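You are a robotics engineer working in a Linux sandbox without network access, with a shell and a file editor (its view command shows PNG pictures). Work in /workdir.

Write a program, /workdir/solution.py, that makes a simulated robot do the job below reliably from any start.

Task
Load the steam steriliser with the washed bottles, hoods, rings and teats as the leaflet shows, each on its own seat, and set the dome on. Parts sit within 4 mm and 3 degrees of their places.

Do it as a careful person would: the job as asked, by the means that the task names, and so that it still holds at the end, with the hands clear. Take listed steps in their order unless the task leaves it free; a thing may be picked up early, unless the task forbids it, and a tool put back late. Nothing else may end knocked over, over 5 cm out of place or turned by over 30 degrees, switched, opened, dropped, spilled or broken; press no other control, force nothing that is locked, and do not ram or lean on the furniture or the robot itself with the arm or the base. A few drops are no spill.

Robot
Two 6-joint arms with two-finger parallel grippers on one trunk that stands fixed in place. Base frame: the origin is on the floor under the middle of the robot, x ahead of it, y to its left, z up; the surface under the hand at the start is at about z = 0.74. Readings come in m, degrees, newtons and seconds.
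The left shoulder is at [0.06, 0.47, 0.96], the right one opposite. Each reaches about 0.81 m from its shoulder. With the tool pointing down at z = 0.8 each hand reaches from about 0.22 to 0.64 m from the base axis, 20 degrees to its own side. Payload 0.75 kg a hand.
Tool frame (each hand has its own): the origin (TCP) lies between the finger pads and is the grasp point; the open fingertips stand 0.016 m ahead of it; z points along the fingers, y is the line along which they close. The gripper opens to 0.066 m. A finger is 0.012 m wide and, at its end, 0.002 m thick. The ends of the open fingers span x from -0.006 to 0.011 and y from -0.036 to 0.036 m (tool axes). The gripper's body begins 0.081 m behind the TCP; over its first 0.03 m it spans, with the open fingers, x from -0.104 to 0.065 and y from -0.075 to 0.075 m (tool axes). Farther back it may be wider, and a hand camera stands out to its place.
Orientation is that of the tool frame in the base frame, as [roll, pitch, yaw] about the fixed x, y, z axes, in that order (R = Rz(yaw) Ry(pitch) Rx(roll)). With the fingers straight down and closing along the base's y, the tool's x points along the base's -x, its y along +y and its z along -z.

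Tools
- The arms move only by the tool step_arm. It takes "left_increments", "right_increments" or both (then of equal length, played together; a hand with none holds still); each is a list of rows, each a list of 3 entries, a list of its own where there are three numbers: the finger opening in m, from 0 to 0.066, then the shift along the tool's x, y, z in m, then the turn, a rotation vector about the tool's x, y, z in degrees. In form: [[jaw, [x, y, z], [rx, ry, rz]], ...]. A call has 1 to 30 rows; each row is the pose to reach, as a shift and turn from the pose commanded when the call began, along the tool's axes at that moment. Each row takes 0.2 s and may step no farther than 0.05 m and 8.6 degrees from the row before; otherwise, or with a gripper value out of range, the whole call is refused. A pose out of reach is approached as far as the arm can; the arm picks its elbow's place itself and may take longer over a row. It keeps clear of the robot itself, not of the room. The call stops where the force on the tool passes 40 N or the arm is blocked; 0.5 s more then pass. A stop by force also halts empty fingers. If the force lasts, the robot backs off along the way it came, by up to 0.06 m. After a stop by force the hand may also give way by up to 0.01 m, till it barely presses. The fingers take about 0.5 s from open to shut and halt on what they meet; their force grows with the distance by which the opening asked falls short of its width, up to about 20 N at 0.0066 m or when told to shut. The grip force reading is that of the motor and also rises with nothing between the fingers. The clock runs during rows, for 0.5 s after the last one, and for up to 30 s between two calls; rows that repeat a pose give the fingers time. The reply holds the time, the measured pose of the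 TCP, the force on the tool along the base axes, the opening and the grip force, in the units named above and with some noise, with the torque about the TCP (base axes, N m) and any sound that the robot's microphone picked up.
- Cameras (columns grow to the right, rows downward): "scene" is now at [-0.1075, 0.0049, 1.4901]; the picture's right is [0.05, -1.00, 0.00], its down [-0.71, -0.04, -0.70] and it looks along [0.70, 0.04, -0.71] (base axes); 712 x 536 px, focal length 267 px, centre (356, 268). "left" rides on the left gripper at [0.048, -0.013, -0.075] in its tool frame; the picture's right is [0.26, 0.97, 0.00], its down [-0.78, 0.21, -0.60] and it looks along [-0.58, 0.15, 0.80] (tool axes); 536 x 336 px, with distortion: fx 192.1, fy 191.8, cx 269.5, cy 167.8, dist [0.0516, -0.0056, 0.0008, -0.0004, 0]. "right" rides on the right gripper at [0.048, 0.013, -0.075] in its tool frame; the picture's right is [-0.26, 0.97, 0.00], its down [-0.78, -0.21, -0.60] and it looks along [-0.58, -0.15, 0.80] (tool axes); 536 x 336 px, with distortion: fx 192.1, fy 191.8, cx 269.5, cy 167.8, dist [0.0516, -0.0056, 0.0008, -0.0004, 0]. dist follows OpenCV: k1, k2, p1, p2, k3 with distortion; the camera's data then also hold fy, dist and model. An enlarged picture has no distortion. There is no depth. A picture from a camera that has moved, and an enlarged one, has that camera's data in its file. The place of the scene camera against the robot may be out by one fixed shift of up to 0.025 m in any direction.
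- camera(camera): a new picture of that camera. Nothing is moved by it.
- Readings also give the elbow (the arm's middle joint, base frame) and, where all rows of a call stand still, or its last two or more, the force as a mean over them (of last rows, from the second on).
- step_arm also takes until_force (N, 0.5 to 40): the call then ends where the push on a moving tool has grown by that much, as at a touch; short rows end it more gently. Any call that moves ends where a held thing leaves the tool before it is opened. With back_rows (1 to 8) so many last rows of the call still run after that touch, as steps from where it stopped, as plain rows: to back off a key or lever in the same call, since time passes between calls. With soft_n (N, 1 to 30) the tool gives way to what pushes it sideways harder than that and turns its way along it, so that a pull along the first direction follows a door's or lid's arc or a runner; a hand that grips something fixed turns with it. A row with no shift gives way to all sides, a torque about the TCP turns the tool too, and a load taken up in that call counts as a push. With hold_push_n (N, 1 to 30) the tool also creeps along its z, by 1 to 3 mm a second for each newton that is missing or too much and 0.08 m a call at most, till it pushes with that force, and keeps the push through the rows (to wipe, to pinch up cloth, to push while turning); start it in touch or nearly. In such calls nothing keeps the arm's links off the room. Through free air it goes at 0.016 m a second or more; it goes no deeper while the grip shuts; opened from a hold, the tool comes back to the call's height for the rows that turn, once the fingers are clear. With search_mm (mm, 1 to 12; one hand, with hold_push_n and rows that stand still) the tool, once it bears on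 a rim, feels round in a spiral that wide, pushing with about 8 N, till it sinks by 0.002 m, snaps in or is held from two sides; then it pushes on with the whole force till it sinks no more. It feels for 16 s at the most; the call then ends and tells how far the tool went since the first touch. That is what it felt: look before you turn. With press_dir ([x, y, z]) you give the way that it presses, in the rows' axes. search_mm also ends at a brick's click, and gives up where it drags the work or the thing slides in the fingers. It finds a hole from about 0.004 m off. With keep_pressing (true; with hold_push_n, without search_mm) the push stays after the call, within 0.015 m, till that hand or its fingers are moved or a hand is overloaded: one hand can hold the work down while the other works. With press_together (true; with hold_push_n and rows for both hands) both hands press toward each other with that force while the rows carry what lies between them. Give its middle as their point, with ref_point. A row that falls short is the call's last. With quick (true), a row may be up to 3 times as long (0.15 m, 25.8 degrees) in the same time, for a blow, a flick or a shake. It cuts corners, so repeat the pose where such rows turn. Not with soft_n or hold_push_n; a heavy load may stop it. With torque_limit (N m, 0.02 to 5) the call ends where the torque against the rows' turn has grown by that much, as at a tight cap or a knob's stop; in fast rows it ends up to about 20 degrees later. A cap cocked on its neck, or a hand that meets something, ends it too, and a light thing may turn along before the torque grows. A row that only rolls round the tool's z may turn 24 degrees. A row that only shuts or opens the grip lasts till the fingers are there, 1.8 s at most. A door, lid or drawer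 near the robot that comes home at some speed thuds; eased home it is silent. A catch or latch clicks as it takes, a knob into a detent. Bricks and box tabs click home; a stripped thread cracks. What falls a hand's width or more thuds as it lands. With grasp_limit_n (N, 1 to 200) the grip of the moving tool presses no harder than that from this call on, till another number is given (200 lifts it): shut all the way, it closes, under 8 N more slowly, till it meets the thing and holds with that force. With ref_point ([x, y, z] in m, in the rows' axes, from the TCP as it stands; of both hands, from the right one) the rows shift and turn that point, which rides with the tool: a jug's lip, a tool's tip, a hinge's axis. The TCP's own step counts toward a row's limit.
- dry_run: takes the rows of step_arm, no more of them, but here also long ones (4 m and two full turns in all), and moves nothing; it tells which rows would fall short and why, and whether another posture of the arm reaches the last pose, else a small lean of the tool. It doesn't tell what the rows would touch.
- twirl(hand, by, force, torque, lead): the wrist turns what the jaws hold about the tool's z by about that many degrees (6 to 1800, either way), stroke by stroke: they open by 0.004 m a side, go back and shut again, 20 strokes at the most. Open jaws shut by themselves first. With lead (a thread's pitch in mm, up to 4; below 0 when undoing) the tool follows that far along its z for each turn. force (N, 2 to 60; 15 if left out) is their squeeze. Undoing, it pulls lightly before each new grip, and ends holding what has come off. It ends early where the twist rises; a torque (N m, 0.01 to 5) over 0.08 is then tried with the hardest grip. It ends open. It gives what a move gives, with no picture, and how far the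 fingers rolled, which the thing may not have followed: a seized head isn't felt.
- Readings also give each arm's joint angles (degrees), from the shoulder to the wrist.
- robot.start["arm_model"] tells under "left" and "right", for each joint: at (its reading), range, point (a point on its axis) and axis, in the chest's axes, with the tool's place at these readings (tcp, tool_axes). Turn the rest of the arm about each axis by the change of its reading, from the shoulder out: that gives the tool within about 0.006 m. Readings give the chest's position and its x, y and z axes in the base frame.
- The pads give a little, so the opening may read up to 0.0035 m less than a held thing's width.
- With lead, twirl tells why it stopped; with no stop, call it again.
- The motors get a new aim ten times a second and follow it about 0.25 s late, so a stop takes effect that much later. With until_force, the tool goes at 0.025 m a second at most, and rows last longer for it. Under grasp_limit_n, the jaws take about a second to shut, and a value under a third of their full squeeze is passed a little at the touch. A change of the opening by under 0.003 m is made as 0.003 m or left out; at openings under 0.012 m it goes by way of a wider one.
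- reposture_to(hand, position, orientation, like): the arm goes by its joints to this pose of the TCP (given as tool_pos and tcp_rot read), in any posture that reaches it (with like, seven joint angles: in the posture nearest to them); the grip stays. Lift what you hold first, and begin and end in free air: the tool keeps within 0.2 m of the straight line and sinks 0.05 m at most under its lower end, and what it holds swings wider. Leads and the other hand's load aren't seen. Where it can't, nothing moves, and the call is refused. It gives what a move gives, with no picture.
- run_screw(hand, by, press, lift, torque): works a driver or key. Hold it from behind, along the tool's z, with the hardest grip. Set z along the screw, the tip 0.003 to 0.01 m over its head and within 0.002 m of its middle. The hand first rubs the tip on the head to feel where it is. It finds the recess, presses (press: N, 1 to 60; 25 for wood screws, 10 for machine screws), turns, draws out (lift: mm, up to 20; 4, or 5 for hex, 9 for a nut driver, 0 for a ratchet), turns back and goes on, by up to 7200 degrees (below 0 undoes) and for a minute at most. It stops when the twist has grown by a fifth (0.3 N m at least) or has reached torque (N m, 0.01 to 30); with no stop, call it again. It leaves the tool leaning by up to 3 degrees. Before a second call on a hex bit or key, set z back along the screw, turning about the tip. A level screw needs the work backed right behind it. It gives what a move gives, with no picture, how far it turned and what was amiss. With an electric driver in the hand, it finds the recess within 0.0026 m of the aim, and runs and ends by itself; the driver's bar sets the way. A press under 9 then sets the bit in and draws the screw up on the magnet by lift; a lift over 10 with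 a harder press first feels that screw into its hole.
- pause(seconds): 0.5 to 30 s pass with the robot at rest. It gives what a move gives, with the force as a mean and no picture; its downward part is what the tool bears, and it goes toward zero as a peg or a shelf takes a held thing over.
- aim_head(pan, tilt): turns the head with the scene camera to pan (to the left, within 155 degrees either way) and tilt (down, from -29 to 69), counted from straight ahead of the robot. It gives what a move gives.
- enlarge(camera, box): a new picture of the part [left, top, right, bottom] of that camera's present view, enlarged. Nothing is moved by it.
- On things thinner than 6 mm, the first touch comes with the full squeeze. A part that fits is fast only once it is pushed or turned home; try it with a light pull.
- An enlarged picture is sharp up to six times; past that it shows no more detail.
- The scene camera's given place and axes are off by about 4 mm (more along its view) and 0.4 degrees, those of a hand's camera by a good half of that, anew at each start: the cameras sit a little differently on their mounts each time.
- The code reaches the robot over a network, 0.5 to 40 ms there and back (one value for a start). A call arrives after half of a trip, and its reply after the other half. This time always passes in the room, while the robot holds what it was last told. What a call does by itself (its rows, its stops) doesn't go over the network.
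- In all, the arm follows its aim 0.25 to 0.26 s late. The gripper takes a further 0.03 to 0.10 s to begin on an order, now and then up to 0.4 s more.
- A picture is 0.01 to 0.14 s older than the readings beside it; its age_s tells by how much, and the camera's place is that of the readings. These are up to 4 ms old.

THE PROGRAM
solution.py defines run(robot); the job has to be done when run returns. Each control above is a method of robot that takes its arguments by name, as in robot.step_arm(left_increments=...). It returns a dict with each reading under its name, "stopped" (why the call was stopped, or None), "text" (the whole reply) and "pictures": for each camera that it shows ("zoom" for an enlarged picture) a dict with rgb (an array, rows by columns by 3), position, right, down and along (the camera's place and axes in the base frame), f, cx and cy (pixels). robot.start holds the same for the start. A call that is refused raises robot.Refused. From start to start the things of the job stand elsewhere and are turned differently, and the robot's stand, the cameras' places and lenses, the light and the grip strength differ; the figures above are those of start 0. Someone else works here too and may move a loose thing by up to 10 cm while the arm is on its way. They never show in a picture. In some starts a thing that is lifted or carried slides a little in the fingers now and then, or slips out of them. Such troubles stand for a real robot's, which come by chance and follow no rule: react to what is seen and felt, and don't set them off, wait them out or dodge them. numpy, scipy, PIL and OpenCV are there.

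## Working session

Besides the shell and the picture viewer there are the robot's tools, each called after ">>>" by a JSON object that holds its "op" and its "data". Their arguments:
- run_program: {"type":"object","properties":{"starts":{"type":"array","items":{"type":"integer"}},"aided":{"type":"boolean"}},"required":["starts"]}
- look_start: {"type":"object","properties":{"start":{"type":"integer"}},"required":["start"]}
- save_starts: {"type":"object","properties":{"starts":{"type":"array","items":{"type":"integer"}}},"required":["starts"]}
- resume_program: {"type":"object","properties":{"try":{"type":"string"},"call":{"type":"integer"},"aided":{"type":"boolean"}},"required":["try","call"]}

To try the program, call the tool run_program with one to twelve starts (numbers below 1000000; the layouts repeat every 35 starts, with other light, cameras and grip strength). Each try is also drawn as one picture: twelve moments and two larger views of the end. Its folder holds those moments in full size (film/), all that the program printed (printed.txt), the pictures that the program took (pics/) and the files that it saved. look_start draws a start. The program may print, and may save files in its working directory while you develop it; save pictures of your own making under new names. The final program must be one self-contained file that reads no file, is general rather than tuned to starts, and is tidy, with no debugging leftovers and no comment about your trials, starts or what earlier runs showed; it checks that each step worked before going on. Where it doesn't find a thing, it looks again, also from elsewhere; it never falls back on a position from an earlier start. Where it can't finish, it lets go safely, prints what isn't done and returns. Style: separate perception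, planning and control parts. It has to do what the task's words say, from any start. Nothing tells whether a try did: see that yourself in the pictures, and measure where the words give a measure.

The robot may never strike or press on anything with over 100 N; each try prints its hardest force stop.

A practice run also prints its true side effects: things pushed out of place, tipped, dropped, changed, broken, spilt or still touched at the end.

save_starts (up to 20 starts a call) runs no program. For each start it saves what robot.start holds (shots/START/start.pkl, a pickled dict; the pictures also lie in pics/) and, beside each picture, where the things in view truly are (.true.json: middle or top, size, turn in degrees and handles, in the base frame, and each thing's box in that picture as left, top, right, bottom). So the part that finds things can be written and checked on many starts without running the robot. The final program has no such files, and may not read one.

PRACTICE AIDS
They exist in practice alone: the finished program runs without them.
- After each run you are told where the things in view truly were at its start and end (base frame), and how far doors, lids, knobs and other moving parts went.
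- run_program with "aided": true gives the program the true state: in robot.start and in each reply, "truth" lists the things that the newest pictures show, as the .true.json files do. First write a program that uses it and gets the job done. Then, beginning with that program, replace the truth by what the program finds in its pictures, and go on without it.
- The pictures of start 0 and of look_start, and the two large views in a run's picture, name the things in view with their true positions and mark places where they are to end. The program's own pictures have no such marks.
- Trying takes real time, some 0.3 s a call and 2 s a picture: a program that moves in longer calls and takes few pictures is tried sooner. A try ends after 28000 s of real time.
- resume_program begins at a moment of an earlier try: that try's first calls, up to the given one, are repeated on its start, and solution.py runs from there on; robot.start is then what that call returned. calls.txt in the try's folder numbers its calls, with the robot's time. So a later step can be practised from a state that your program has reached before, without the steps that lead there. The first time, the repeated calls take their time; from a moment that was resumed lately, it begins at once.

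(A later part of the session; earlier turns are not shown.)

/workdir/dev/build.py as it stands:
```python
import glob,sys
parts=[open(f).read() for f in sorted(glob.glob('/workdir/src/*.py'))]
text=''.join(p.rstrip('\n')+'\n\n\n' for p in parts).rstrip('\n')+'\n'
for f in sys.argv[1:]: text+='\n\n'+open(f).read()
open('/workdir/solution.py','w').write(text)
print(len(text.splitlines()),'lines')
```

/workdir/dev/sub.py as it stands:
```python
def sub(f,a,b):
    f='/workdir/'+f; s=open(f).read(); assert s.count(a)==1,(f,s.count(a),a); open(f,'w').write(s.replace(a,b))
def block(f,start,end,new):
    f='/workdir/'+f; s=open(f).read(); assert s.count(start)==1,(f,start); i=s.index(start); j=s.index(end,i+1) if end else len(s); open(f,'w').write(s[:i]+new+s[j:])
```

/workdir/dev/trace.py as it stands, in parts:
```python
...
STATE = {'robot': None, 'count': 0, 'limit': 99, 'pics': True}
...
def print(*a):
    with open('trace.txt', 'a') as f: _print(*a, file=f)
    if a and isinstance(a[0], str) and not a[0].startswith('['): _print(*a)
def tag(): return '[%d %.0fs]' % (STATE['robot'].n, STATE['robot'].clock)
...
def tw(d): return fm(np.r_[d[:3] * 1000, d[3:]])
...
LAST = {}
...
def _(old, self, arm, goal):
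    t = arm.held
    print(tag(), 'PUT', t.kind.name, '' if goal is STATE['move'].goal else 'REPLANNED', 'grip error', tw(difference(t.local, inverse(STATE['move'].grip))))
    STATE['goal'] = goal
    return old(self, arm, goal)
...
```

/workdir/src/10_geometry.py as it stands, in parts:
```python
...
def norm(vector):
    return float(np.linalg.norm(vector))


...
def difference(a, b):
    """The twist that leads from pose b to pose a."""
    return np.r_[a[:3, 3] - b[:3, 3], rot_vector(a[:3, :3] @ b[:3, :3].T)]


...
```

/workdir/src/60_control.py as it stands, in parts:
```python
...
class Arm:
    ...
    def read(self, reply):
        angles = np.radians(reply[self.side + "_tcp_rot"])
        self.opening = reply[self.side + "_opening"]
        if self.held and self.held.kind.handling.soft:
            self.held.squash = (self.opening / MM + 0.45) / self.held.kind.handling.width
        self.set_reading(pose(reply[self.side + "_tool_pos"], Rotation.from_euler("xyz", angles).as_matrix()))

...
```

>>> {"op": "run_program", "data": {"starts": [3,10,11,12,13,14]}}

```text
start 3: the program ran to its end; ended at 32 s after 22 calls; force stops 0; side effects: st hood is still touched; picture: runs/018_start3/film.png
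truly, at the start (base frame, m): steam steriliser middle [0.376, 0.1, 0.832], turned -90.0 degrees; purple washed hood middle [0.418, 0.511, 0.767], turned -90.0 degrees; purple washed ring middle [0.344, 0.511, 0.754], turned -90.0 degrees; purple washed bottle middle [0.5, 0.437, 0.79], turned 90.0 degrees; amber teat middle [0.276, 0.511, 0.765], turned -90.0 degrees; purple washed hood middle [0.418, 0.437, 0.767], turned -90.0 degrees; purple washed ring middle [0.344, 0.437, 0.754], turned -90.0 degrees; amber teat middle [0.276, 0.437, 0.765], turned -90.0 degrees; purple washed bottle middle [0.5, 0.511, 0.79], turned 90.0 degrees; purple washed bottle middle [0.5, 0.363, 0.79], turned 90.0 degrees; purple washed hood middle [0.418, 0.363, 0.767], turned -90.0 degrees; purple washed ring middle [0.344, 0.363, 0.754], turned -90.0 degrees; upper rack middle [0.286, -0.151, 0.762], turned -89.0 degrees; amber teat middle [0.276, 0.363, 0.765], turned -90.0 degrees; purple washed bottle middle [0.5, 0.289, 0.79], turned 90.0 degrees; purple washed hood middle [0.418, 0.289, 0.767], turned -90.0 degrees
truly, at the end (base frame, m): steam steriliser middle [0.376, 0.1, 0.832], turned -90.0 degrees; purple washed hood middle [0.417, 0.51, 0.779], turned -90.0 degrees; purple washed ring middle [0.344, 0.511, 0.754], turned -90.0 degrees; purple washed bottle middle [0.5, 0.437, 0.79], turned 90.0 degrees; amber teat middle [0.276, 0.511, 0.765], turned -90.0 degrees; purple washed hood middle [0.418, 0.437, 0.767], turned -90.0 degrees; purple washed ring middle [0.344, 0.437, 0.754], turned -90.0 degrees; amber teat middle [0.276, 0.437, 0.765], turned -90.0 degrees; purple washed bottle middle [0.5, 0.511, 0.79], turned 90.0 degrees; purple washed bottle middle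 [0.5, 0.363, 0.79], turned 90.0 degrees; purple washed hood middle [0.418, 0.363, 0.767], turned -90.0 degrees; purple washed ring middle [0.344, 0.363, 0.754], turned -90.0 degrees; upper rack middle [0.286, -0.151, 0.762], turned -89.0 degrees; amber teat middle [0.276, 0.363, 0.765], turned -90.0 degrees; purple washed bottle middle [0.5, 0.289, 0.79], turned 90.0 degrees; purple washed hood middle [0.418, 0.289, 0.767], turned -90.0 degrees
Traceback (most recent call last):
  File "solution.py", line 1732, in run
    try: _run(robot)
         ~~~~^^^^^^^
  File "solution.py", line 1581, in run
    Job(robot).run()
    ~~~~~~~~~~~~~~^^
  File "solution.py", line 1570, in run
    self.do_step(self.room.undone()[0][0])
    ~~~~~~~~~~~~^^^^^^^^^^^^^^^^^^^^^^^^^^
  File "solution.py", line 1555, in do_step
    self.put(move.arm, self.carry(self.kept_up(move, carrier)))
                                  ~~~~~~~~~~~~^^^^^^^^^^^^^^^
  File "solution.py", line 1488, in kept_up
    if not self.eyes.confirm(carrier, self.eyes.close_up(carrier)):
           ~~~~~~~~~~~~~~~~~^^^^^^^^^^^^^^^^^^^^^^^^^^^^^^^^^^^^^^
  File "solution.py", line 1645, in <lambda>
    old = getattr(cls, name); setattr(cls, name, lambda *a, **k: f(old, *a, **k))
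                                                                 ~^^^^^^^^^^^^^^
  File "solution.py", line 1713, in _
    r = old(self, thing, picture)
  File "solution.py", line 1025, in confirm
    fit = self.see_at_rest(thing, picture)
  File "solution.py", line 1645, in <lambda>
    old = getattr(cls, name); setattr(cls, name, lambda *a, **k: f(old, *a, **k))
                                                                 ~^^^^^^^^^^^^^^
  File "solution.py", line 1707, in _
    print(tag(), 'REST', thing.kind.name, 'ASKEW' if r is b else '', 'level %.2f askew %.2f n %d' % (support(a), support(b), b.expected[thing]), fm(miss(a.local, STATE['goal'])), 'askew', fm(miss(b.local, STATE['goal'])), 'sd %.1f' % b.spread[3:5].max())
                                                                                                                                                                  ~~~~~^^^^^^^^
KeyError: 'goal'

END [22 32s] real 46

start 10: the program ran to its end; ended at 38 s after 25 calls; force stops 0; side effects: st hood is still touched; picture: runs/018_start10/film.png
truly, at the start (base frame, m): steam steriliser middle [0.376, 0.05, 0.832], turned -90.0 degrees; purple washed hood middle [0.405, 0.481, 0.767], turned 161.0 degrees; purple washed ring middle [0.337, 0.466, 0.754], turned -90.0 degrees; purple washed bottle middle [0.493, 0.392, 0.79], turned 90.0 degrees; amber teat middle [0.269, 0.466, 0.765], turned -90.0 degrees; purple washed hood middle [0.411, 0.392, 0.767], turned -90.0 degrees; purple washed ring middle [0.337, 0.392, 0.754], turned -90.0 degrees; amber teat middle [0.269, 0.392, 0.765], turned -90.0 degrees; purple washed bottle middle [0.493, 0.466, 0.79], turned 90.0 degrees; purple washed bottle middle [0.493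, 0.318, 0.79], turned 90.0 degrees; purple washed hood middle [0.411, 0.318, 0.767], turned -90.0 degrees; purple washed ring middle [0.337, 0.318, 0.754], turned -90.0 degrees; upper rack middle [0.296, -0.185, 0.762], turned -90.0 degrees; amber teat middle [0.269, 0.318, 0.765], turned -90.0 degrees; purple washed bottle middle [0.493, 0.244, 0.79], turned 90.0 degrees; purple washed hood middle [0.411, 0.244, 0.767], turned -90.0 degrees
truly, at the end (base frame, m): steam steriliser middle [0.376, 0.05, 0.832], turned -90.0 degrees; purple washed hood middle [0.405, 0.48, 0.78], turned 161.0 degrees; purple washed ring middle [0.337, 0.466, 0.754], turned -90.0 degrees; purple washed bottle middle [0.493, 0.392, 0.79], turned 90.0 degrees; amber teat middle [0.269, 0.466, 0.765], turned -90.0 degrees; purple washed hood middle [0.411, 0.392, 0.767], turned -90.0 degrees; purple washed ring middle [0.337, 0.392, 0.754], turned -90.0 degrees; amber teat middle [0.269, 0.392, 0.765], turned -90.0 degrees; purple washed bottle middle [0.493, 0.466, 0.79], turned 90.0 degrees; purple washed bottle middle [0.493, 0.318, 0.79], turned 90.0 degrees; purple washed hood middle [0.411, 0.318, 0.767], turned -90.0 degrees; purple washed ring middle [0.337, 0.318, 0.754], turned -90.0 degrees; upper rack middle [0.296, -0.185, 0.762], turned -90.0 degrees; amber teat middle [0.269, 0.318, 0.765], turned -90.0 degrees; purple washed bottle middle [0.493, 0.244, 0.79], turned 90.0 degrees; purple washed hood middle [0.411, 0.244, 0.767], turned -90.0 degrees
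Traceback (most recent call last):
  File "solution.py", line 1732, in run
    try: _run(robot)
         ~~~~^^^^^^^
  File "solution.py", line 1581, in run
    Job(robot).run()
    ~~~~~~~~~~~~~~^^
  File "solution.py", line 1570, in run
    self.do_step(self.room.undone()[0][0])
    ~~~~~~~~~~~~^^^^^^^^^^^^^^^^^^^^^^^^^^
  File "solution.py", line 1555, in do_step
    self.put(move.arm, self.carry(self.kept_up(move, carrier)))
                                  ~~~~~~~~~~~~^^^^^^^^^^^^^^^
  File "solution.py", line 1488, in kept_up
    if not self.eyes.confirm(carrier, self.eyes.close_up(carrier)):
           ~~~~~~~~~~~~~~~~~^^^^^^^^^^^^^^^^^^^^^^^^^^^^^^^^^^^^^^
  File "solution.py", line 1645, in <lambda>
    old = getattr(cls, name); setattr(cls, name, lambda *a, **k: f(old, *a, **k))
                                                                 ~^^^^^^^^^^^^^^
  File "solution.py", line 1713, in _
    r = old(self, thing, picture)
  File "solution.py", line 1025, in confirm
    fit = self.see_at_rest(thing, picture)
  File "solution.py", line 1645, in <lambda>
    old = getattr(cls, name); setattr(cls, name, lambda *a, **k: f(old, *a, **k))
                                                                 ~^^^^^^^^^^^^^^
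  File "solution.py", line 1707, in _
    print(tag(), 'REST', thing.kind.name, 'ASKEW' if r is b else '', 'level %.2f askew %.2f n %d' % (support(a), support(b), b.expected[thing]), fm(miss(a.local, STATE['goal'])), 'askew', fm(miss(b.local, STATE['goal'])), 'sd %.1f' % b.spread[3:5].max())
                                                                                                                                                                  ~~~~~^^^^^^^^
KeyError: 'goal'

END [25 37s] real 56

start 11: the program ran to its end; ended at 34 s after 20 calls; force stops 0; side effects: st hood is still touched; picture: runs/018_start11/film.png
truly, at the start (base frame, m): steam steriliser middle [0.476, 0.05, 0.832], turned -90.0 degrees; purple washed hood middle [0.511, 0.466, 0.767], turned -90.0 degrees; purple washed ring middle [0.437, 0.466, 0.754], turned -90.0 degrees; purple washed bottle middle [0.593, 0.392, 0.79], turned 90.0 degrees; amber teat middle [0.369, 0.466, 0.765], turned -90.0 degrees; purple washed hood middle [0.511, 0.392, 0.767], turned -90.0 degrees; purple washed ring middle [0.437, 0.392, 0.754], turned -90.0 degrees; amber teat middle [0.369, 0.392, 0.765], turned -90.0 degrees; purple washed bottle middle [0.593, 0.466, 0.79], turned 90.0 degrees; purple washed bottle middle [0.593, 0.318, 0.79], turned 90.0 degrees; purple washed hood middle [0.511, 0.318, 0.767], turned -90.0 degrees; purple washed ring middle [0.437, 0.318, 0.754], turned -90.0 degrees; upper rack middle [0.389, -0.183, 0.762], turned -91.0 degrees; amber teat middle [0.369, 0.318, 0.765], turned -90.0 degrees; purple washed bottle middle [0.593, 0.244, 0.79], turned 90.0 degrees; purple washed hood middle [0.511, 0.244, 0.767], turned -90.0 degrees
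truly, at the end (base frame, m): steam steriliser middle [0.476, 0.05, 0.832], turned -90.0 degrees; purple washed hood middle [0.512, 0.467, 0.779], turned -90.0 degrees; purple washed ring middle [0.437, 0.466, 0.754], turned -90.0 degrees; purple washed bottle middle [0.593, 0.392, 0.79], turned 90.0 degrees; amber teat middle [0.369, 0.466, 0.765], turned -90.0 degrees; purple washed hood middle [0.511, 0.392, 0.767], turned -90.0 degrees; purple washed ring middle [0.437, 0.392, 0.754], turned -90.0 degrees; amber teat middle [0.369, 0.392, 0.765], turned -90.0 degrees; purple washed bottle middle [0.593, 0.466, 0.79], turned 90.0 degrees; purple washed bottle middle [0.593, 0.318, 0.79], turned 90.0 degrees; purple washed hood middle [0.511, 0.318, 0.767], turned -90.0 degrees; purple washed ring middle [0.437, 0.318, 0.754], turned -90.0 degrees; upper rack middle [0.389, -0.183, 0.762], turned -91.0 degrees; amber teat middle [0.369, 0.318, 0.765], turned -90.0 degrees; purple washed bottle middle [0.593, 0.244, 0.79], turned 90.0 degrees; purple washed hood middle [0.511, 0.244, 0.767], turned -90.0 degrees
Traceback (most recent call last):
  File "solution.py", line 1732, in run
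    try: _run(robot)
         ~~~~^^^^^^^
  File "solution.py", line 1581, in run
    Job(robot).run()
    ~~~~~~~~~~~~~~^^
  File "solution.py", line 1570, in run
    self.do_step(self.room.undone()[0][0])
    ~~~~~~~~~~~~^^^^^^^^^^^^^^^^^^^^^^^^^^
  File "solution.py", line 1555, in do_step
    self.put(move.arm, self.carry(self.kept_up(move, carrier)))
                                  ~~~~~~~~~~~~^^^^^^^^^^^^^^^
  File "solution.py", line 1488, in kept_up
    if not self.eyes.confirm(carrier, self.eyes.close_up(carrier)):
           ~~~~~~~~~~~~~~~~~^^^^^^^^^^^^^^^^^^^^^^^^^^^^^^^^^^^^^^
  File "solution.py", line 1645, in <lambda>
    old = getattr(cls, name); setattr(cls, name, lambda *a, **k: f(old, *a, **k))
                                                                 ~^^^^^^^^^^^^^^
  File "solution.py", line 1713, in _
    r = old(self, thing, picture)
  File "solution.py", line 1025, in confirm
    fit = self.see_at_rest(thing, picture)
  File "solution.py", line 1645, in <lambda>
    old = getattr(cls, name); setattr(cls, name, lambda *a, **k: f(old, *a, **k))
                                                                 ~^^^^^^^^^^^^^^
  File "solution.py", line 1707, in _
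    print(tag(), 'REST', thing.kind.name, 'ASKEW' if r is b else '', 'level %.2f askew %.2f n %d' % (support(a), support(b), b.expected[thing]), fm(miss(a.local, STATE['goal'])), 'askew', fm(miss(b.local, STATE['goal'])), 'sd %.1f' % b.spread[3:5].max())
                                                                                                                                                                  ~~~~~^^^^^^^^
KeyError: 'goal'

END [20 34s] real 45

start 12: the program ran to its end; ended at 36 s after 21 calls; force stops 0; side effects: st hood is still touched; picture: runs/018_start12/film.png
truly, at the start (base frame, m): steam steriliser middle [0.376, 0.05, 0.832], turned -90.0 degrees; purple washed hood middle [0.42, 0.461, 0.767], turned -89.0 degrees; purple washed ring middle [0.346, 0.461, 0.754], turned -89.0 degrees; purple washed bottle middle [0.502, 0.388, 0.79], turned 91.0 degrees; amber teat middle [0.278, 0.46, 0.765], turned -89.0 degrees; purple washed hood middle [0.42, 0.387, 0.767], turned -89.0 degrees; purple washed ring middle [0.346, 0.387, 0.754], turned -89.0 degrees; amber teat middle [0.278, 0.386, 0.765], turned -89.0 degrees; purple washed bottle middle [0.502, 0.462, 0.79], turned 91.0 degrees; purple washed bottle middle [0.503, 0.314, 0.79], turned 91.0 degrees; purple washed hood middle [0.421, 0.313, 0.767], turned -89.0 degrees; purple washed ring middle [0.347, 0.313, 0.754], turned -89.0 degrees; upper rack middle [0.296, -0.185, 0.762], turned -90.0 degrees; amber teat middle [0.279, 0.312, 0.765], turned -89.0 degrees; purple washed bottle middle [0.504, 0.24, 0.79], turned 91.0 degrees; purple washed hood middle [0.422, 0.239, 0.767], turned -89.0 degrees
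truly, at the end (base frame, m): steam steriliser middle [0.376, 0.05, 0.832], turned -90.0 degrees; purple washed hood middle [0.421, 0.462, 0.779], turned -90.0 degrees; purple washed ring middle [0.346, 0.461, 0.754], turned -89.0 degrees; purple washed bottle middle [0.502, 0.388, 0.79], turned 91.0 degrees; amber teat middle [0.278, 0.46, 0.765], turned -89.0 degrees; purple washed hood middle [0.42, 0.387, 0.767], turned -89.0 degrees; purple washed ring middle [0.346, 0.387, 0.754], turned -89.0 degrees; amber teat middle [0.278, 0.386, 0.765], turned -89.0 degrees; purple washed bottle middle [0.502, 0.462, 0.79], turned 91.0 degrees; purple washed bottle middle [0.503, 0.314, 0.79], turned 91.0 degrees; purple washed hood middle [0.421, 0.313, 0.767], turned -89.0 degrees; purple washed ring middle [0.347, 0.313, 0.754], turned -89.0 degrees; upper rack middle [0.296, -0.185, 0.762], turned -90.0 degrees; amber teat middle [0.279, 0.312, 0.765], turned -89.0 degrees; purple washed bottle middle [0.504, 0.24, 0.79], turned 91.0 degrees; purple washed hood middle [0.422, 0.239, 0.767], turned -89.0 degrees
Traceback (most recent call last):
  File "solution.py", line 1732, in run
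    try: _run(robot)
         ~~~~^^^^^^^
  File "solution.py", line 1581, in run
    Job(robot).run()
    ~~~~~~~~~~~~~~^^
  File "solution.py", line 1570, in run
    self.do_step(self.room.undone()[0][0])
    ~~~~~~~~~~~~^^^^^^^^^^^^^^^^^^^^^^^^^^
  File "solution.py", line 1555, in do_step
    self.put(move.arm, self.carry(self.kept_up(move, carrier)))
                                  ~~~~~~~~~~~~^^^^^^^^^^^^^^^
  File "solution.py", line 1488, in kept_up
    if not self.eyes.confirm(carrier, self.eyes.close_up(carrier)):
           ~~~~~~~~~~~~~~~~~^^^^^^^^^^^^^^^^^^^^^^^^^^^^^^^^^^^^^^
  File "solution.py", line 1645, in <lambda>
    old = getattr(cls, name); setattr(cls, name, lambda *a, **k: f(old, *a, **k))
                                                                 ~^^^^^^^^^^^^^^
  File "solution.py", line 1713, in _
    r = old(self, thing, picture)
  File "solution.py", line 1025, in confirm
    fit = self.see_at_rest(thing, picture)
  File "solution.py", line 1645, in <lambda>
    old = getattr(cls, name); setattr(cls, name, lambda *a, **k: f(old, *a, **k))
                                                                 ~^^^^^^^^^^^^^^
  File "solution.py", line 1707, in _
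    print(tag(), 'REST', thing.kind.name, 'ASKEW' if r is b else '', 'level %.2f askew %.2f n %d' % (support(a), support(b), b.expected[thing]), fm(miss(a.local, STATE['goal'])), 'askew', fm(miss(b.local, STATE['goal'])), 'sd %.1f' % b.spread[3:5].max())
                                                                                                                                                                  ~~~~~^^^^^^^^
KeyError: 'goal'

END [21 36s] real 57

start 13: the program ran to its end; ended at 34 s after 21 calls; force stops 0; side effects: st hood is still touched; picture: runs/018_start13/film.png
truly, at the start (base frame, m): steam steriliser middle [0.476, 0.1, 0.832], turned -90.0 degrees; purple washed hood middle [0.511, 0.516, 0.767], turned -90.0 degrees; purple washed ring middle [0.437, 0.516, 0.754], turned -90.0 degrees; purple washed bottle middle [0.593, 0.442, 0.79], turned 90.0 degrees; amber teat middle [0.369, 0.516, 0.765], turned -90.0 degrees; purple washed hood middle [0.511, 0.442, 0.767], turned -90.0 degrees; purple washed ring middle [0.437, 0.442, 0.754], turned -90.0 degrees; amber teat middle [0.369, 0.442, 0.765], turned -90.0 degrees; purple washed bottle middle [0.593, 0.516, 0.79], turned 90.0 degrees; purple washed bottle middle [0.593, 0.368, 0.79], turned 90.0 degrees; purple washed hood middle [0.511, 0.368, 0.767], turned -90.0 degrees; purple washed ring middle [0.437, 0.368, 0.754], turned -90.0 degrees; upper rack middle [0.396, -0.135, 0.762], turned -90.0 degrees; amber teat middle [0.369, 0.368, 0.765], turned -90.0 degrees; purple washed bottle middle [0.593, 0.294, 0.79], turned 90.0 degrees; purple washed hood middle [0.511, 0.294, 0.767], turned -90.0 degrees
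truly, at the end (base frame, m): steam steriliser middle [0.476, 0.1, 0.832], turned -90.0 degrees; purple washed hood middle [0.513, 0.516, 0.78], turned -90.0 degrees; purple washed ring middle [0.437, 0.516, 0.754], turned -90.0 degrees; purple washed bottle middle [0.593, 0.442, 0.79], turned 90.0 degrees; amber teat middle [0.369, 0.516, 0.765], turned -90.0 degrees; purple washed hood middle [0.511, 0.442, 0.767], turned -90.0 degrees; purple washed ring middle [0.437, 0.442, 0.754], turned -90.0 degrees; amber teat middle [0.369, 0.442, 0.765], turned -90.0 degrees; purple washed bottle middle [0.593, 0.516, 0.79], turned 90.0 degrees; purple washed bottle middle [0.593, 0.368, 0.79], turned 90.0 degrees; purple washed hood middle [0.511, 0.368, 0.767], turned -90.0 degrees; purple washed ring middle [0.437, 0.368, 0.754], turned -90.0 degrees; upper rack middle [0.396, -0.135, 0.762], turned -90.0 degrees; amber teat middle [0.369, 0.368, 0.765], turned -90.0 degrees; purple washed bottle middle [0.593, 0.294, 0.79], turned 90.0 degrees; purple washed hood middle [0.511, 0.294, 0.767], turned -90.0 degrees
Traceback (most recent call last):
  File "solution.py", line 1732, in run
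    try: _run(robot)
         ~~~~^^^^^^^
  File "solution.py", line 1581, in run
    Job(robot).run()
    ~~~~~~~~~~~~~~^^
  File "solution.py", line 1570, in run
    self.do_step(self.room.undone()[0][0])
    ~~~~~~~~~~~~^^^^^^^^^^^^^^^^^^^^^^^^^^
  File "solution.py", line 1555, in do_step
    self.put(move.arm, self.carry(self.kept_up(move, carrier)))
                                  ~~~~~~~~~~~~^^^^^^^^^^^^^^^
  File "solution.py", line 1488, in kept_up
    if not self.eyes.confirm(carrier, self.eyes.close_up(carrier)):
           ~~~~~~~~~~~~~~~~~^^^^^^^^^^^^^^^^^^^^^^^^^^^^^^^^^^^^^^
  File "solution.py", line 1645, in <lambda>
    old = getattr(cls, name); setattr(cls, name, lambda *a, **k: f(old, *a, **k))
                                                                 ~^^^^^^^^^^^^^^
  File "solution.py", line 1713, in _
    r = old(self, thing, picture)
  File "solution.py", line 1025, in confirm
    fit = self.see_at_rest(thing, picture)
  File "solution.py", line 1645, in <lambda>
    old = getattr(cls, name); setattr(cls, name, lambda *a, **k: f(old, *a, **k))
                                                                 ~^^^^^^^^^^^^^^
  File "solution.py", line 1707, in _
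    print(tag(), 'REST', thing.kind.name, 'ASKEW' if r is b else '', 'level %.2f askew %.2f n %d' % (support(a), support(b), b.expected[thing]), fm(miss(a.local, STATE['goal'])), 'askew', fm(miss(b.local, STATE['goal'])), 'sd %.1f' % b.spread[3:5].max())
                                                                                                                                                                  ~~~~~^^^^^^^^
KeyError: 'goal'

END [21 34s] real 53

start 14: the program ran to its end; ended at 34 s after 22 calls; force stops 0; side effects: st hood is still touched; picture: runs/018_start14/film.png
truly, at the start (base frame, m): steam steriliser middle [0.476, 0.1, 0.832], turned -90.0 degrees; purple washed hood middle [0.511, 0.516, 0.767], turned -90.0 degrees; purple washed ring middle [0.437, 0.516, 0.754], turned -90.0 degrees; purple washed bottle middle [0.593, 0.442, 0.79], turned 90.0 degrees; amber teat middle [0.369, 0.516, 0.765], turned -90.0 degrees; purple washed hood middle [0.511, 0.442, 0.767], turned -90.0 degrees; purple washed ring middle [0.437, 0.442, 0.754], turned -90.0 degrees; amber teat middle [0.369, 0.442, 0.765], turned -90.0 degrees; purple washed bottle middle [0.593, 0.516, 0.79], turned 90.0 degrees; purple washed bottle middle [0.593, 0.368, 0.79], turned 90.0 degrees; purple washed hood middle [0.511, 0.368, 0.767], turned -90.0 degrees; purple washed ring middle [0.437, 0.368, 0.754], turned -90.0 degrees; upper rack middle [0.393, -0.124, 0.762], turned -89.0 degrees; amber teat middle [0.369, 0.368, 0.765], turned -90.0 degrees; purple washed bottle middle [0.593, 0.294, 0.79], turned 90.0 degrees; purple washed hood middle [0.511, 0.294, 0.767], turned -90.0 degrees
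truly, at the end (base frame, m): steam steriliser middle [0.476, 0.1, 0.832], turned -90.0 degrees; purple washed hood middle [0.511, 0.516, 0.778], turned -90.0 degrees; purple washed ring middle [0.437, 0.516, 0.754], turned -90.0 degrees; purple washed bottle middle [0.593, 0.442, 0.79], turned 90.0 degrees; amber teat middle [0.369, 0.516, 0.765], turned -90.0 degrees; purple washed hood middle [0.511, 0.442, 0.767], turned -90.0 degrees; purple washed ring middle [0.437, 0.442, 0.754], turned -90.0 degrees; amber teat middle [0.369, 0.442, 0.765], turned -90.0 degrees; purple washed bottle middle [0.593, 0.516, 0.79], turned 90.0 degrees; purple washed bottle middle [0.593, 0.368, 0.79], turned 90.0 degrees; purple washed hood middle [0.511, 0.368, 0.767], turned -90.0 degrees; purple washed ring middle [0.437, 0.368, 0.754], turned -90.0 degrees; upper rack middle [0.393, -0.124, 0.762], turned -89.0 degrees; amber teat middle [0.369, 0.368, 0.765], turned -90.0 degrees; purple washed bottle middle [0.593, 0.294, 0.79], turned 90.0 degrees; purple washed hood middle [0.511, 0.294, 0.767], turned -90.0 degrees
Traceback (most recent call last):
  File "solution.py", line 1732, in run
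    try: _run(robot)
         ~~~~^^^^^^^
  File "solution.py", line 1581, in run
    Job(robot).run()
    ~~~~~~~~~~~~~~^^
  File "solution.py", line 1570, in run
    self.do_step(self.room.undone()[0][0])
    ~~~~~~~~~~~~^^^^^^^^^^^^^^^^^^^^^^^^^^
  File "solution.py", line 1555, in do_step
    self.put(move.arm, self.carry(self.kept_up(move, carrier)))
                                  ~~~~~~~~~~~~^^^^^^^^^^^^^^^
  File "solution.py", line 1488, in kept_up
    if not self.eyes.confirm(carrier, self.eyes.close_up(carrier)):
           ~~~~~~~~~~~~~~~~~^^^^^^^^^^^^^^^^^^^^^^^^^^^^^^^^^^^^^^
  File "solution.py", line 1645, in <lambda>
    old = getattr(cls, name); setattr(cls, name, lambda *a, **k: f(old, *a, **k))
                                                                 ~^^^^^^^^^^^^^^
  File "solution.py", line 1713, in _
    r = old(self, thing, picture)
  File "solution.py", line 1025, in confirm
    fit = self.see_at_rest(thing, picture)
  File "solution.py", line 1645, in <lambda>
    old = getattr(cls, name); setattr(cls, name, lambda *a, **k: f(old, *a, **k))
                                                                 ~^^^^^^^^^^^^^^
  File "solution.py", line 1707, in _
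    print(tag(), 'REST', thing.kind.name, 'ASKEW' if r is b else '', 'level %.2f askew %.2f n %d' % (support(a), support(b), b.expected[thing]), fm(miss(a.local, STATE['goal'])), 'askew', fm(miss(b.local, STATE['goal'])), 'sd %.1f' % b.spread[3:5].max())
                                                                                                                                                                  ~~~~~^^^^^^^^
KeyError: 'goal'

END [22 34s] real 48
```

```bash
cd /workdir && cat > /tmp/e.py <<'E'
exec(open('/workdir/dev/sub.py').read())
sub('dev/trace.py','''    r = old(self, thing, picture)
    if not r: LAST['gone'].append('GONE')
    return r
''','''    inside = STATE.get('survey'); STATE['survey'] = True; before = thing.place
    if not inside: LAST['gone'] = []
    r = old(self, thing, picture); STATE['survey'] = inside
    if not r: LAST['gone'].append('GONE')
    if not inside: print(tag(), '  carrier', *LAST['gone'], tw(difference(thing.place, before)))
    return r
''')
sub('dev/trace.py',"'' if goal is STATE['move'].goal else 'REPLANNED'","'' if norm(difference(goal, STATE['move'].goal)[3:]) < 4 else 'REPLANNED'")
E
python3 /tmp/e.py && python3 dev/build.py dev/hooks.py dev/trace.py
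```

```text
1742 lines
```

>>> {"op": "run_program", "data": {"starts": [3]}}

```text
start 3: the program ran to its end; ended at 708 s after 582 calls; force stops 0; side effects: none; picture: runs/019_start3/film.png
truly, at the start (base frame, m): steam steriliser middle [0.376, 0.1, 0.832], turned -90.0 degrees; purple washed hood middle [0.418, 0.511, 0.767], turned -90.0 degrees; purple washed ring middle [0.344, 0.511, 0.754], turned -90.0 degrees; purple washed bottle middle [0.5, 0.437, 0.79], turned 90.0 degrees; amber teat middle [0.276, 0.511, 0.765], turned -90.0 degrees; purple washed hood middle [0.418, 0.437, 0.767], turned -90.0 degrees; purple washed ring middle [0.344, 0.437, 0.754], turned -90.0 degrees; amber teat middle [0.276, 0.437, 0.765], turned -90.0 degrees; purple washed bottle middle [0.5, 0.511, 0.79], turned 90.0 degrees; purple washed bottle middle [0.5, 0.363, 0.79], turned 90.0 degrees; purple washed hood middle [0.418, 0.363, 0.767], turned -90.0 degrees; purple washed ring middle [0.344, 0.363, 0.754], turned -90.0 degrees; upper rack middle [0.286, -0.151, 0.762], turned -89.0 degrees; amber teat middle [0.276, 0.363, 0.765], turned -90.0 degrees; purple washed bottle middle [0.5, 0.289, 0.79], turned 90.0 degrees; purple washed hood middle [0.418, 0.289, 0.767], turned -90.0 degrees
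truly, at the end (base frame, m): steam steriliser middle [0.376, 0.1, 0.832], turned -90.0 degrees; purple washed hood middle [0.375, 0.029, 0.823], turned 20.0 degrees; purple washed ring middle [0.313, 0.099, 0.912], turned -170.0 degrees; amber teat middle [0.422, 0.148, 0.925], turned -140.0 degrees; purple washed ring middle [0.377, 0.037, 0.912], turned -90.0 degrees; amber teat middle [0.422, 0.054, 0.925], turned -49.0 degrees; purple washed bottle middle [0.325, 0.049, 0.846], turned 120.0 degrees; purple washed bottle middle [0.324, 0.151, 0.846], turned 69.0 degrees; purple washed hood middle [0.306, 0.101, 0.823], turned -40.0 degrees; purple washed ring middle [0.44, 0.102, 0.912], turned -91.0 degrees; upper rack middle [0.376, 0.101, 0.921], turned -90.0 degrees; amber teat middle [0.33, 0.054, 0.925], turned -100.0 degrees; steriliser dome middle [0.374, 0.1, 0.893], turned -80.0 degrees; purple washed ring middle [0.376, 0.164, 0.912], turned -30.0 degrees; amber teat middle [0.329, 0.146, 0.925], turned -30.0 degrees; drying tray middle [0.388, 0.4, 0.757], turned -90.0 degrees
The steriliser is loaded and its dome is on.
END [582 708s] real 911
```

```bash
cd /workdir && grep -E "SETBACK|ASKEW|SLID|REPLANNED|carrier" runs/019_start3/trace.txt | cut -c1-200
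```

```text
[24 33s]   carrier ste 0.87/0.87 0.1 (-0.0 -0.0 0.0 0.0 0.0 -0.0)
[53 75s]   carrier ste 0.87/0.87 0.0 (-0.0 0.0 0.0 0.0 0.0 -0.0)
[75 106s]   carrier ste 0.87/0.87 0.0 (0.0 0.0 0.0 0.0 0.0 0.0)
[99 137s]   carrier ste 0.85/0.85 0.0 (0.0 0.0 0.0 0.0 0.0 -0.0)
[131 172s]   carrier ste 0.83/0.84 0.1 (0.1 0.0 0.0 0.0 0.0 0.1)
[164 212s]   carrier ste 0.84/0.84 0.1 (0.1 0.0 0.0 0.0 0.0 -0.0)
[196 254s]   carrier ste 0.81/0.80 0.3 (0.3 0.0 0.0 0.0 0.0 -0.0)
[222 285s]   carrier ste 0.80/0.80 0.0 (0.0 -0.0 0.0 0.0 0.0 0.0)
[247 309s] SURVEY 20 ste 0.79/0.79 0.1|tra 0.85/0.91 3.0 ASKEW (3.0 1.9 0.5 0.2)|dom 0.94/0.94 0.0|rac 0.74/0.74 0.0|rin 0.92/0.92 0.1|rin 0.93/0.93 0.0|rin 0.93/0.93 0.0|rin 0.92/0.92 0.0|tea 0.63/0.
[260 328s]   carrier ste 0.75/0.75 0.3 (-0.2 0.2 0.0 0.0 0.0 0.1)
[298 372s]   carrier rac* 0.82/0.82 0.0 (-0.0 0.0 0.0 0.0 0.0 -0.0)
[331 412s]   carrier rac* 0.82/0.83 1.0 (-0.4 0.9 0.0 0.0 0.0 0.5)
[358 445s]   carrier rac* 0.80/0.81 0.0 (0.0 0.0 0.0 0.0 0.0 0.0)
[390 483s]   carrier rac* 0.82/0.82 0.4 (0.4 0.1 0.0 0.0 0.0 -0.3)
[424 521s]   carrier rac* 0.81/0.81 0.0 (-0.0 0.0 0.0 0.0 0.0 0.0)
[447 554s]   carrier rac* 0.79/0.79 0.1 (-0.1 -0.0 0.0 0.0 0.0 -0.1)
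[472 589s]   carrier rac* 0.78/0.78 0.1 (0.1 0.0 0.0 0.0 0.0 -0.0)
[498 621s]   carrier rac* 0.76/0.76 0.0 (0.0 0.0 0.0 0.0 0.0 0.0)
[539 671s]   carrier ste 0.76/0.75 0.0 (0.0 -0.0 0.0 0.0 0.0 -0.0)
```

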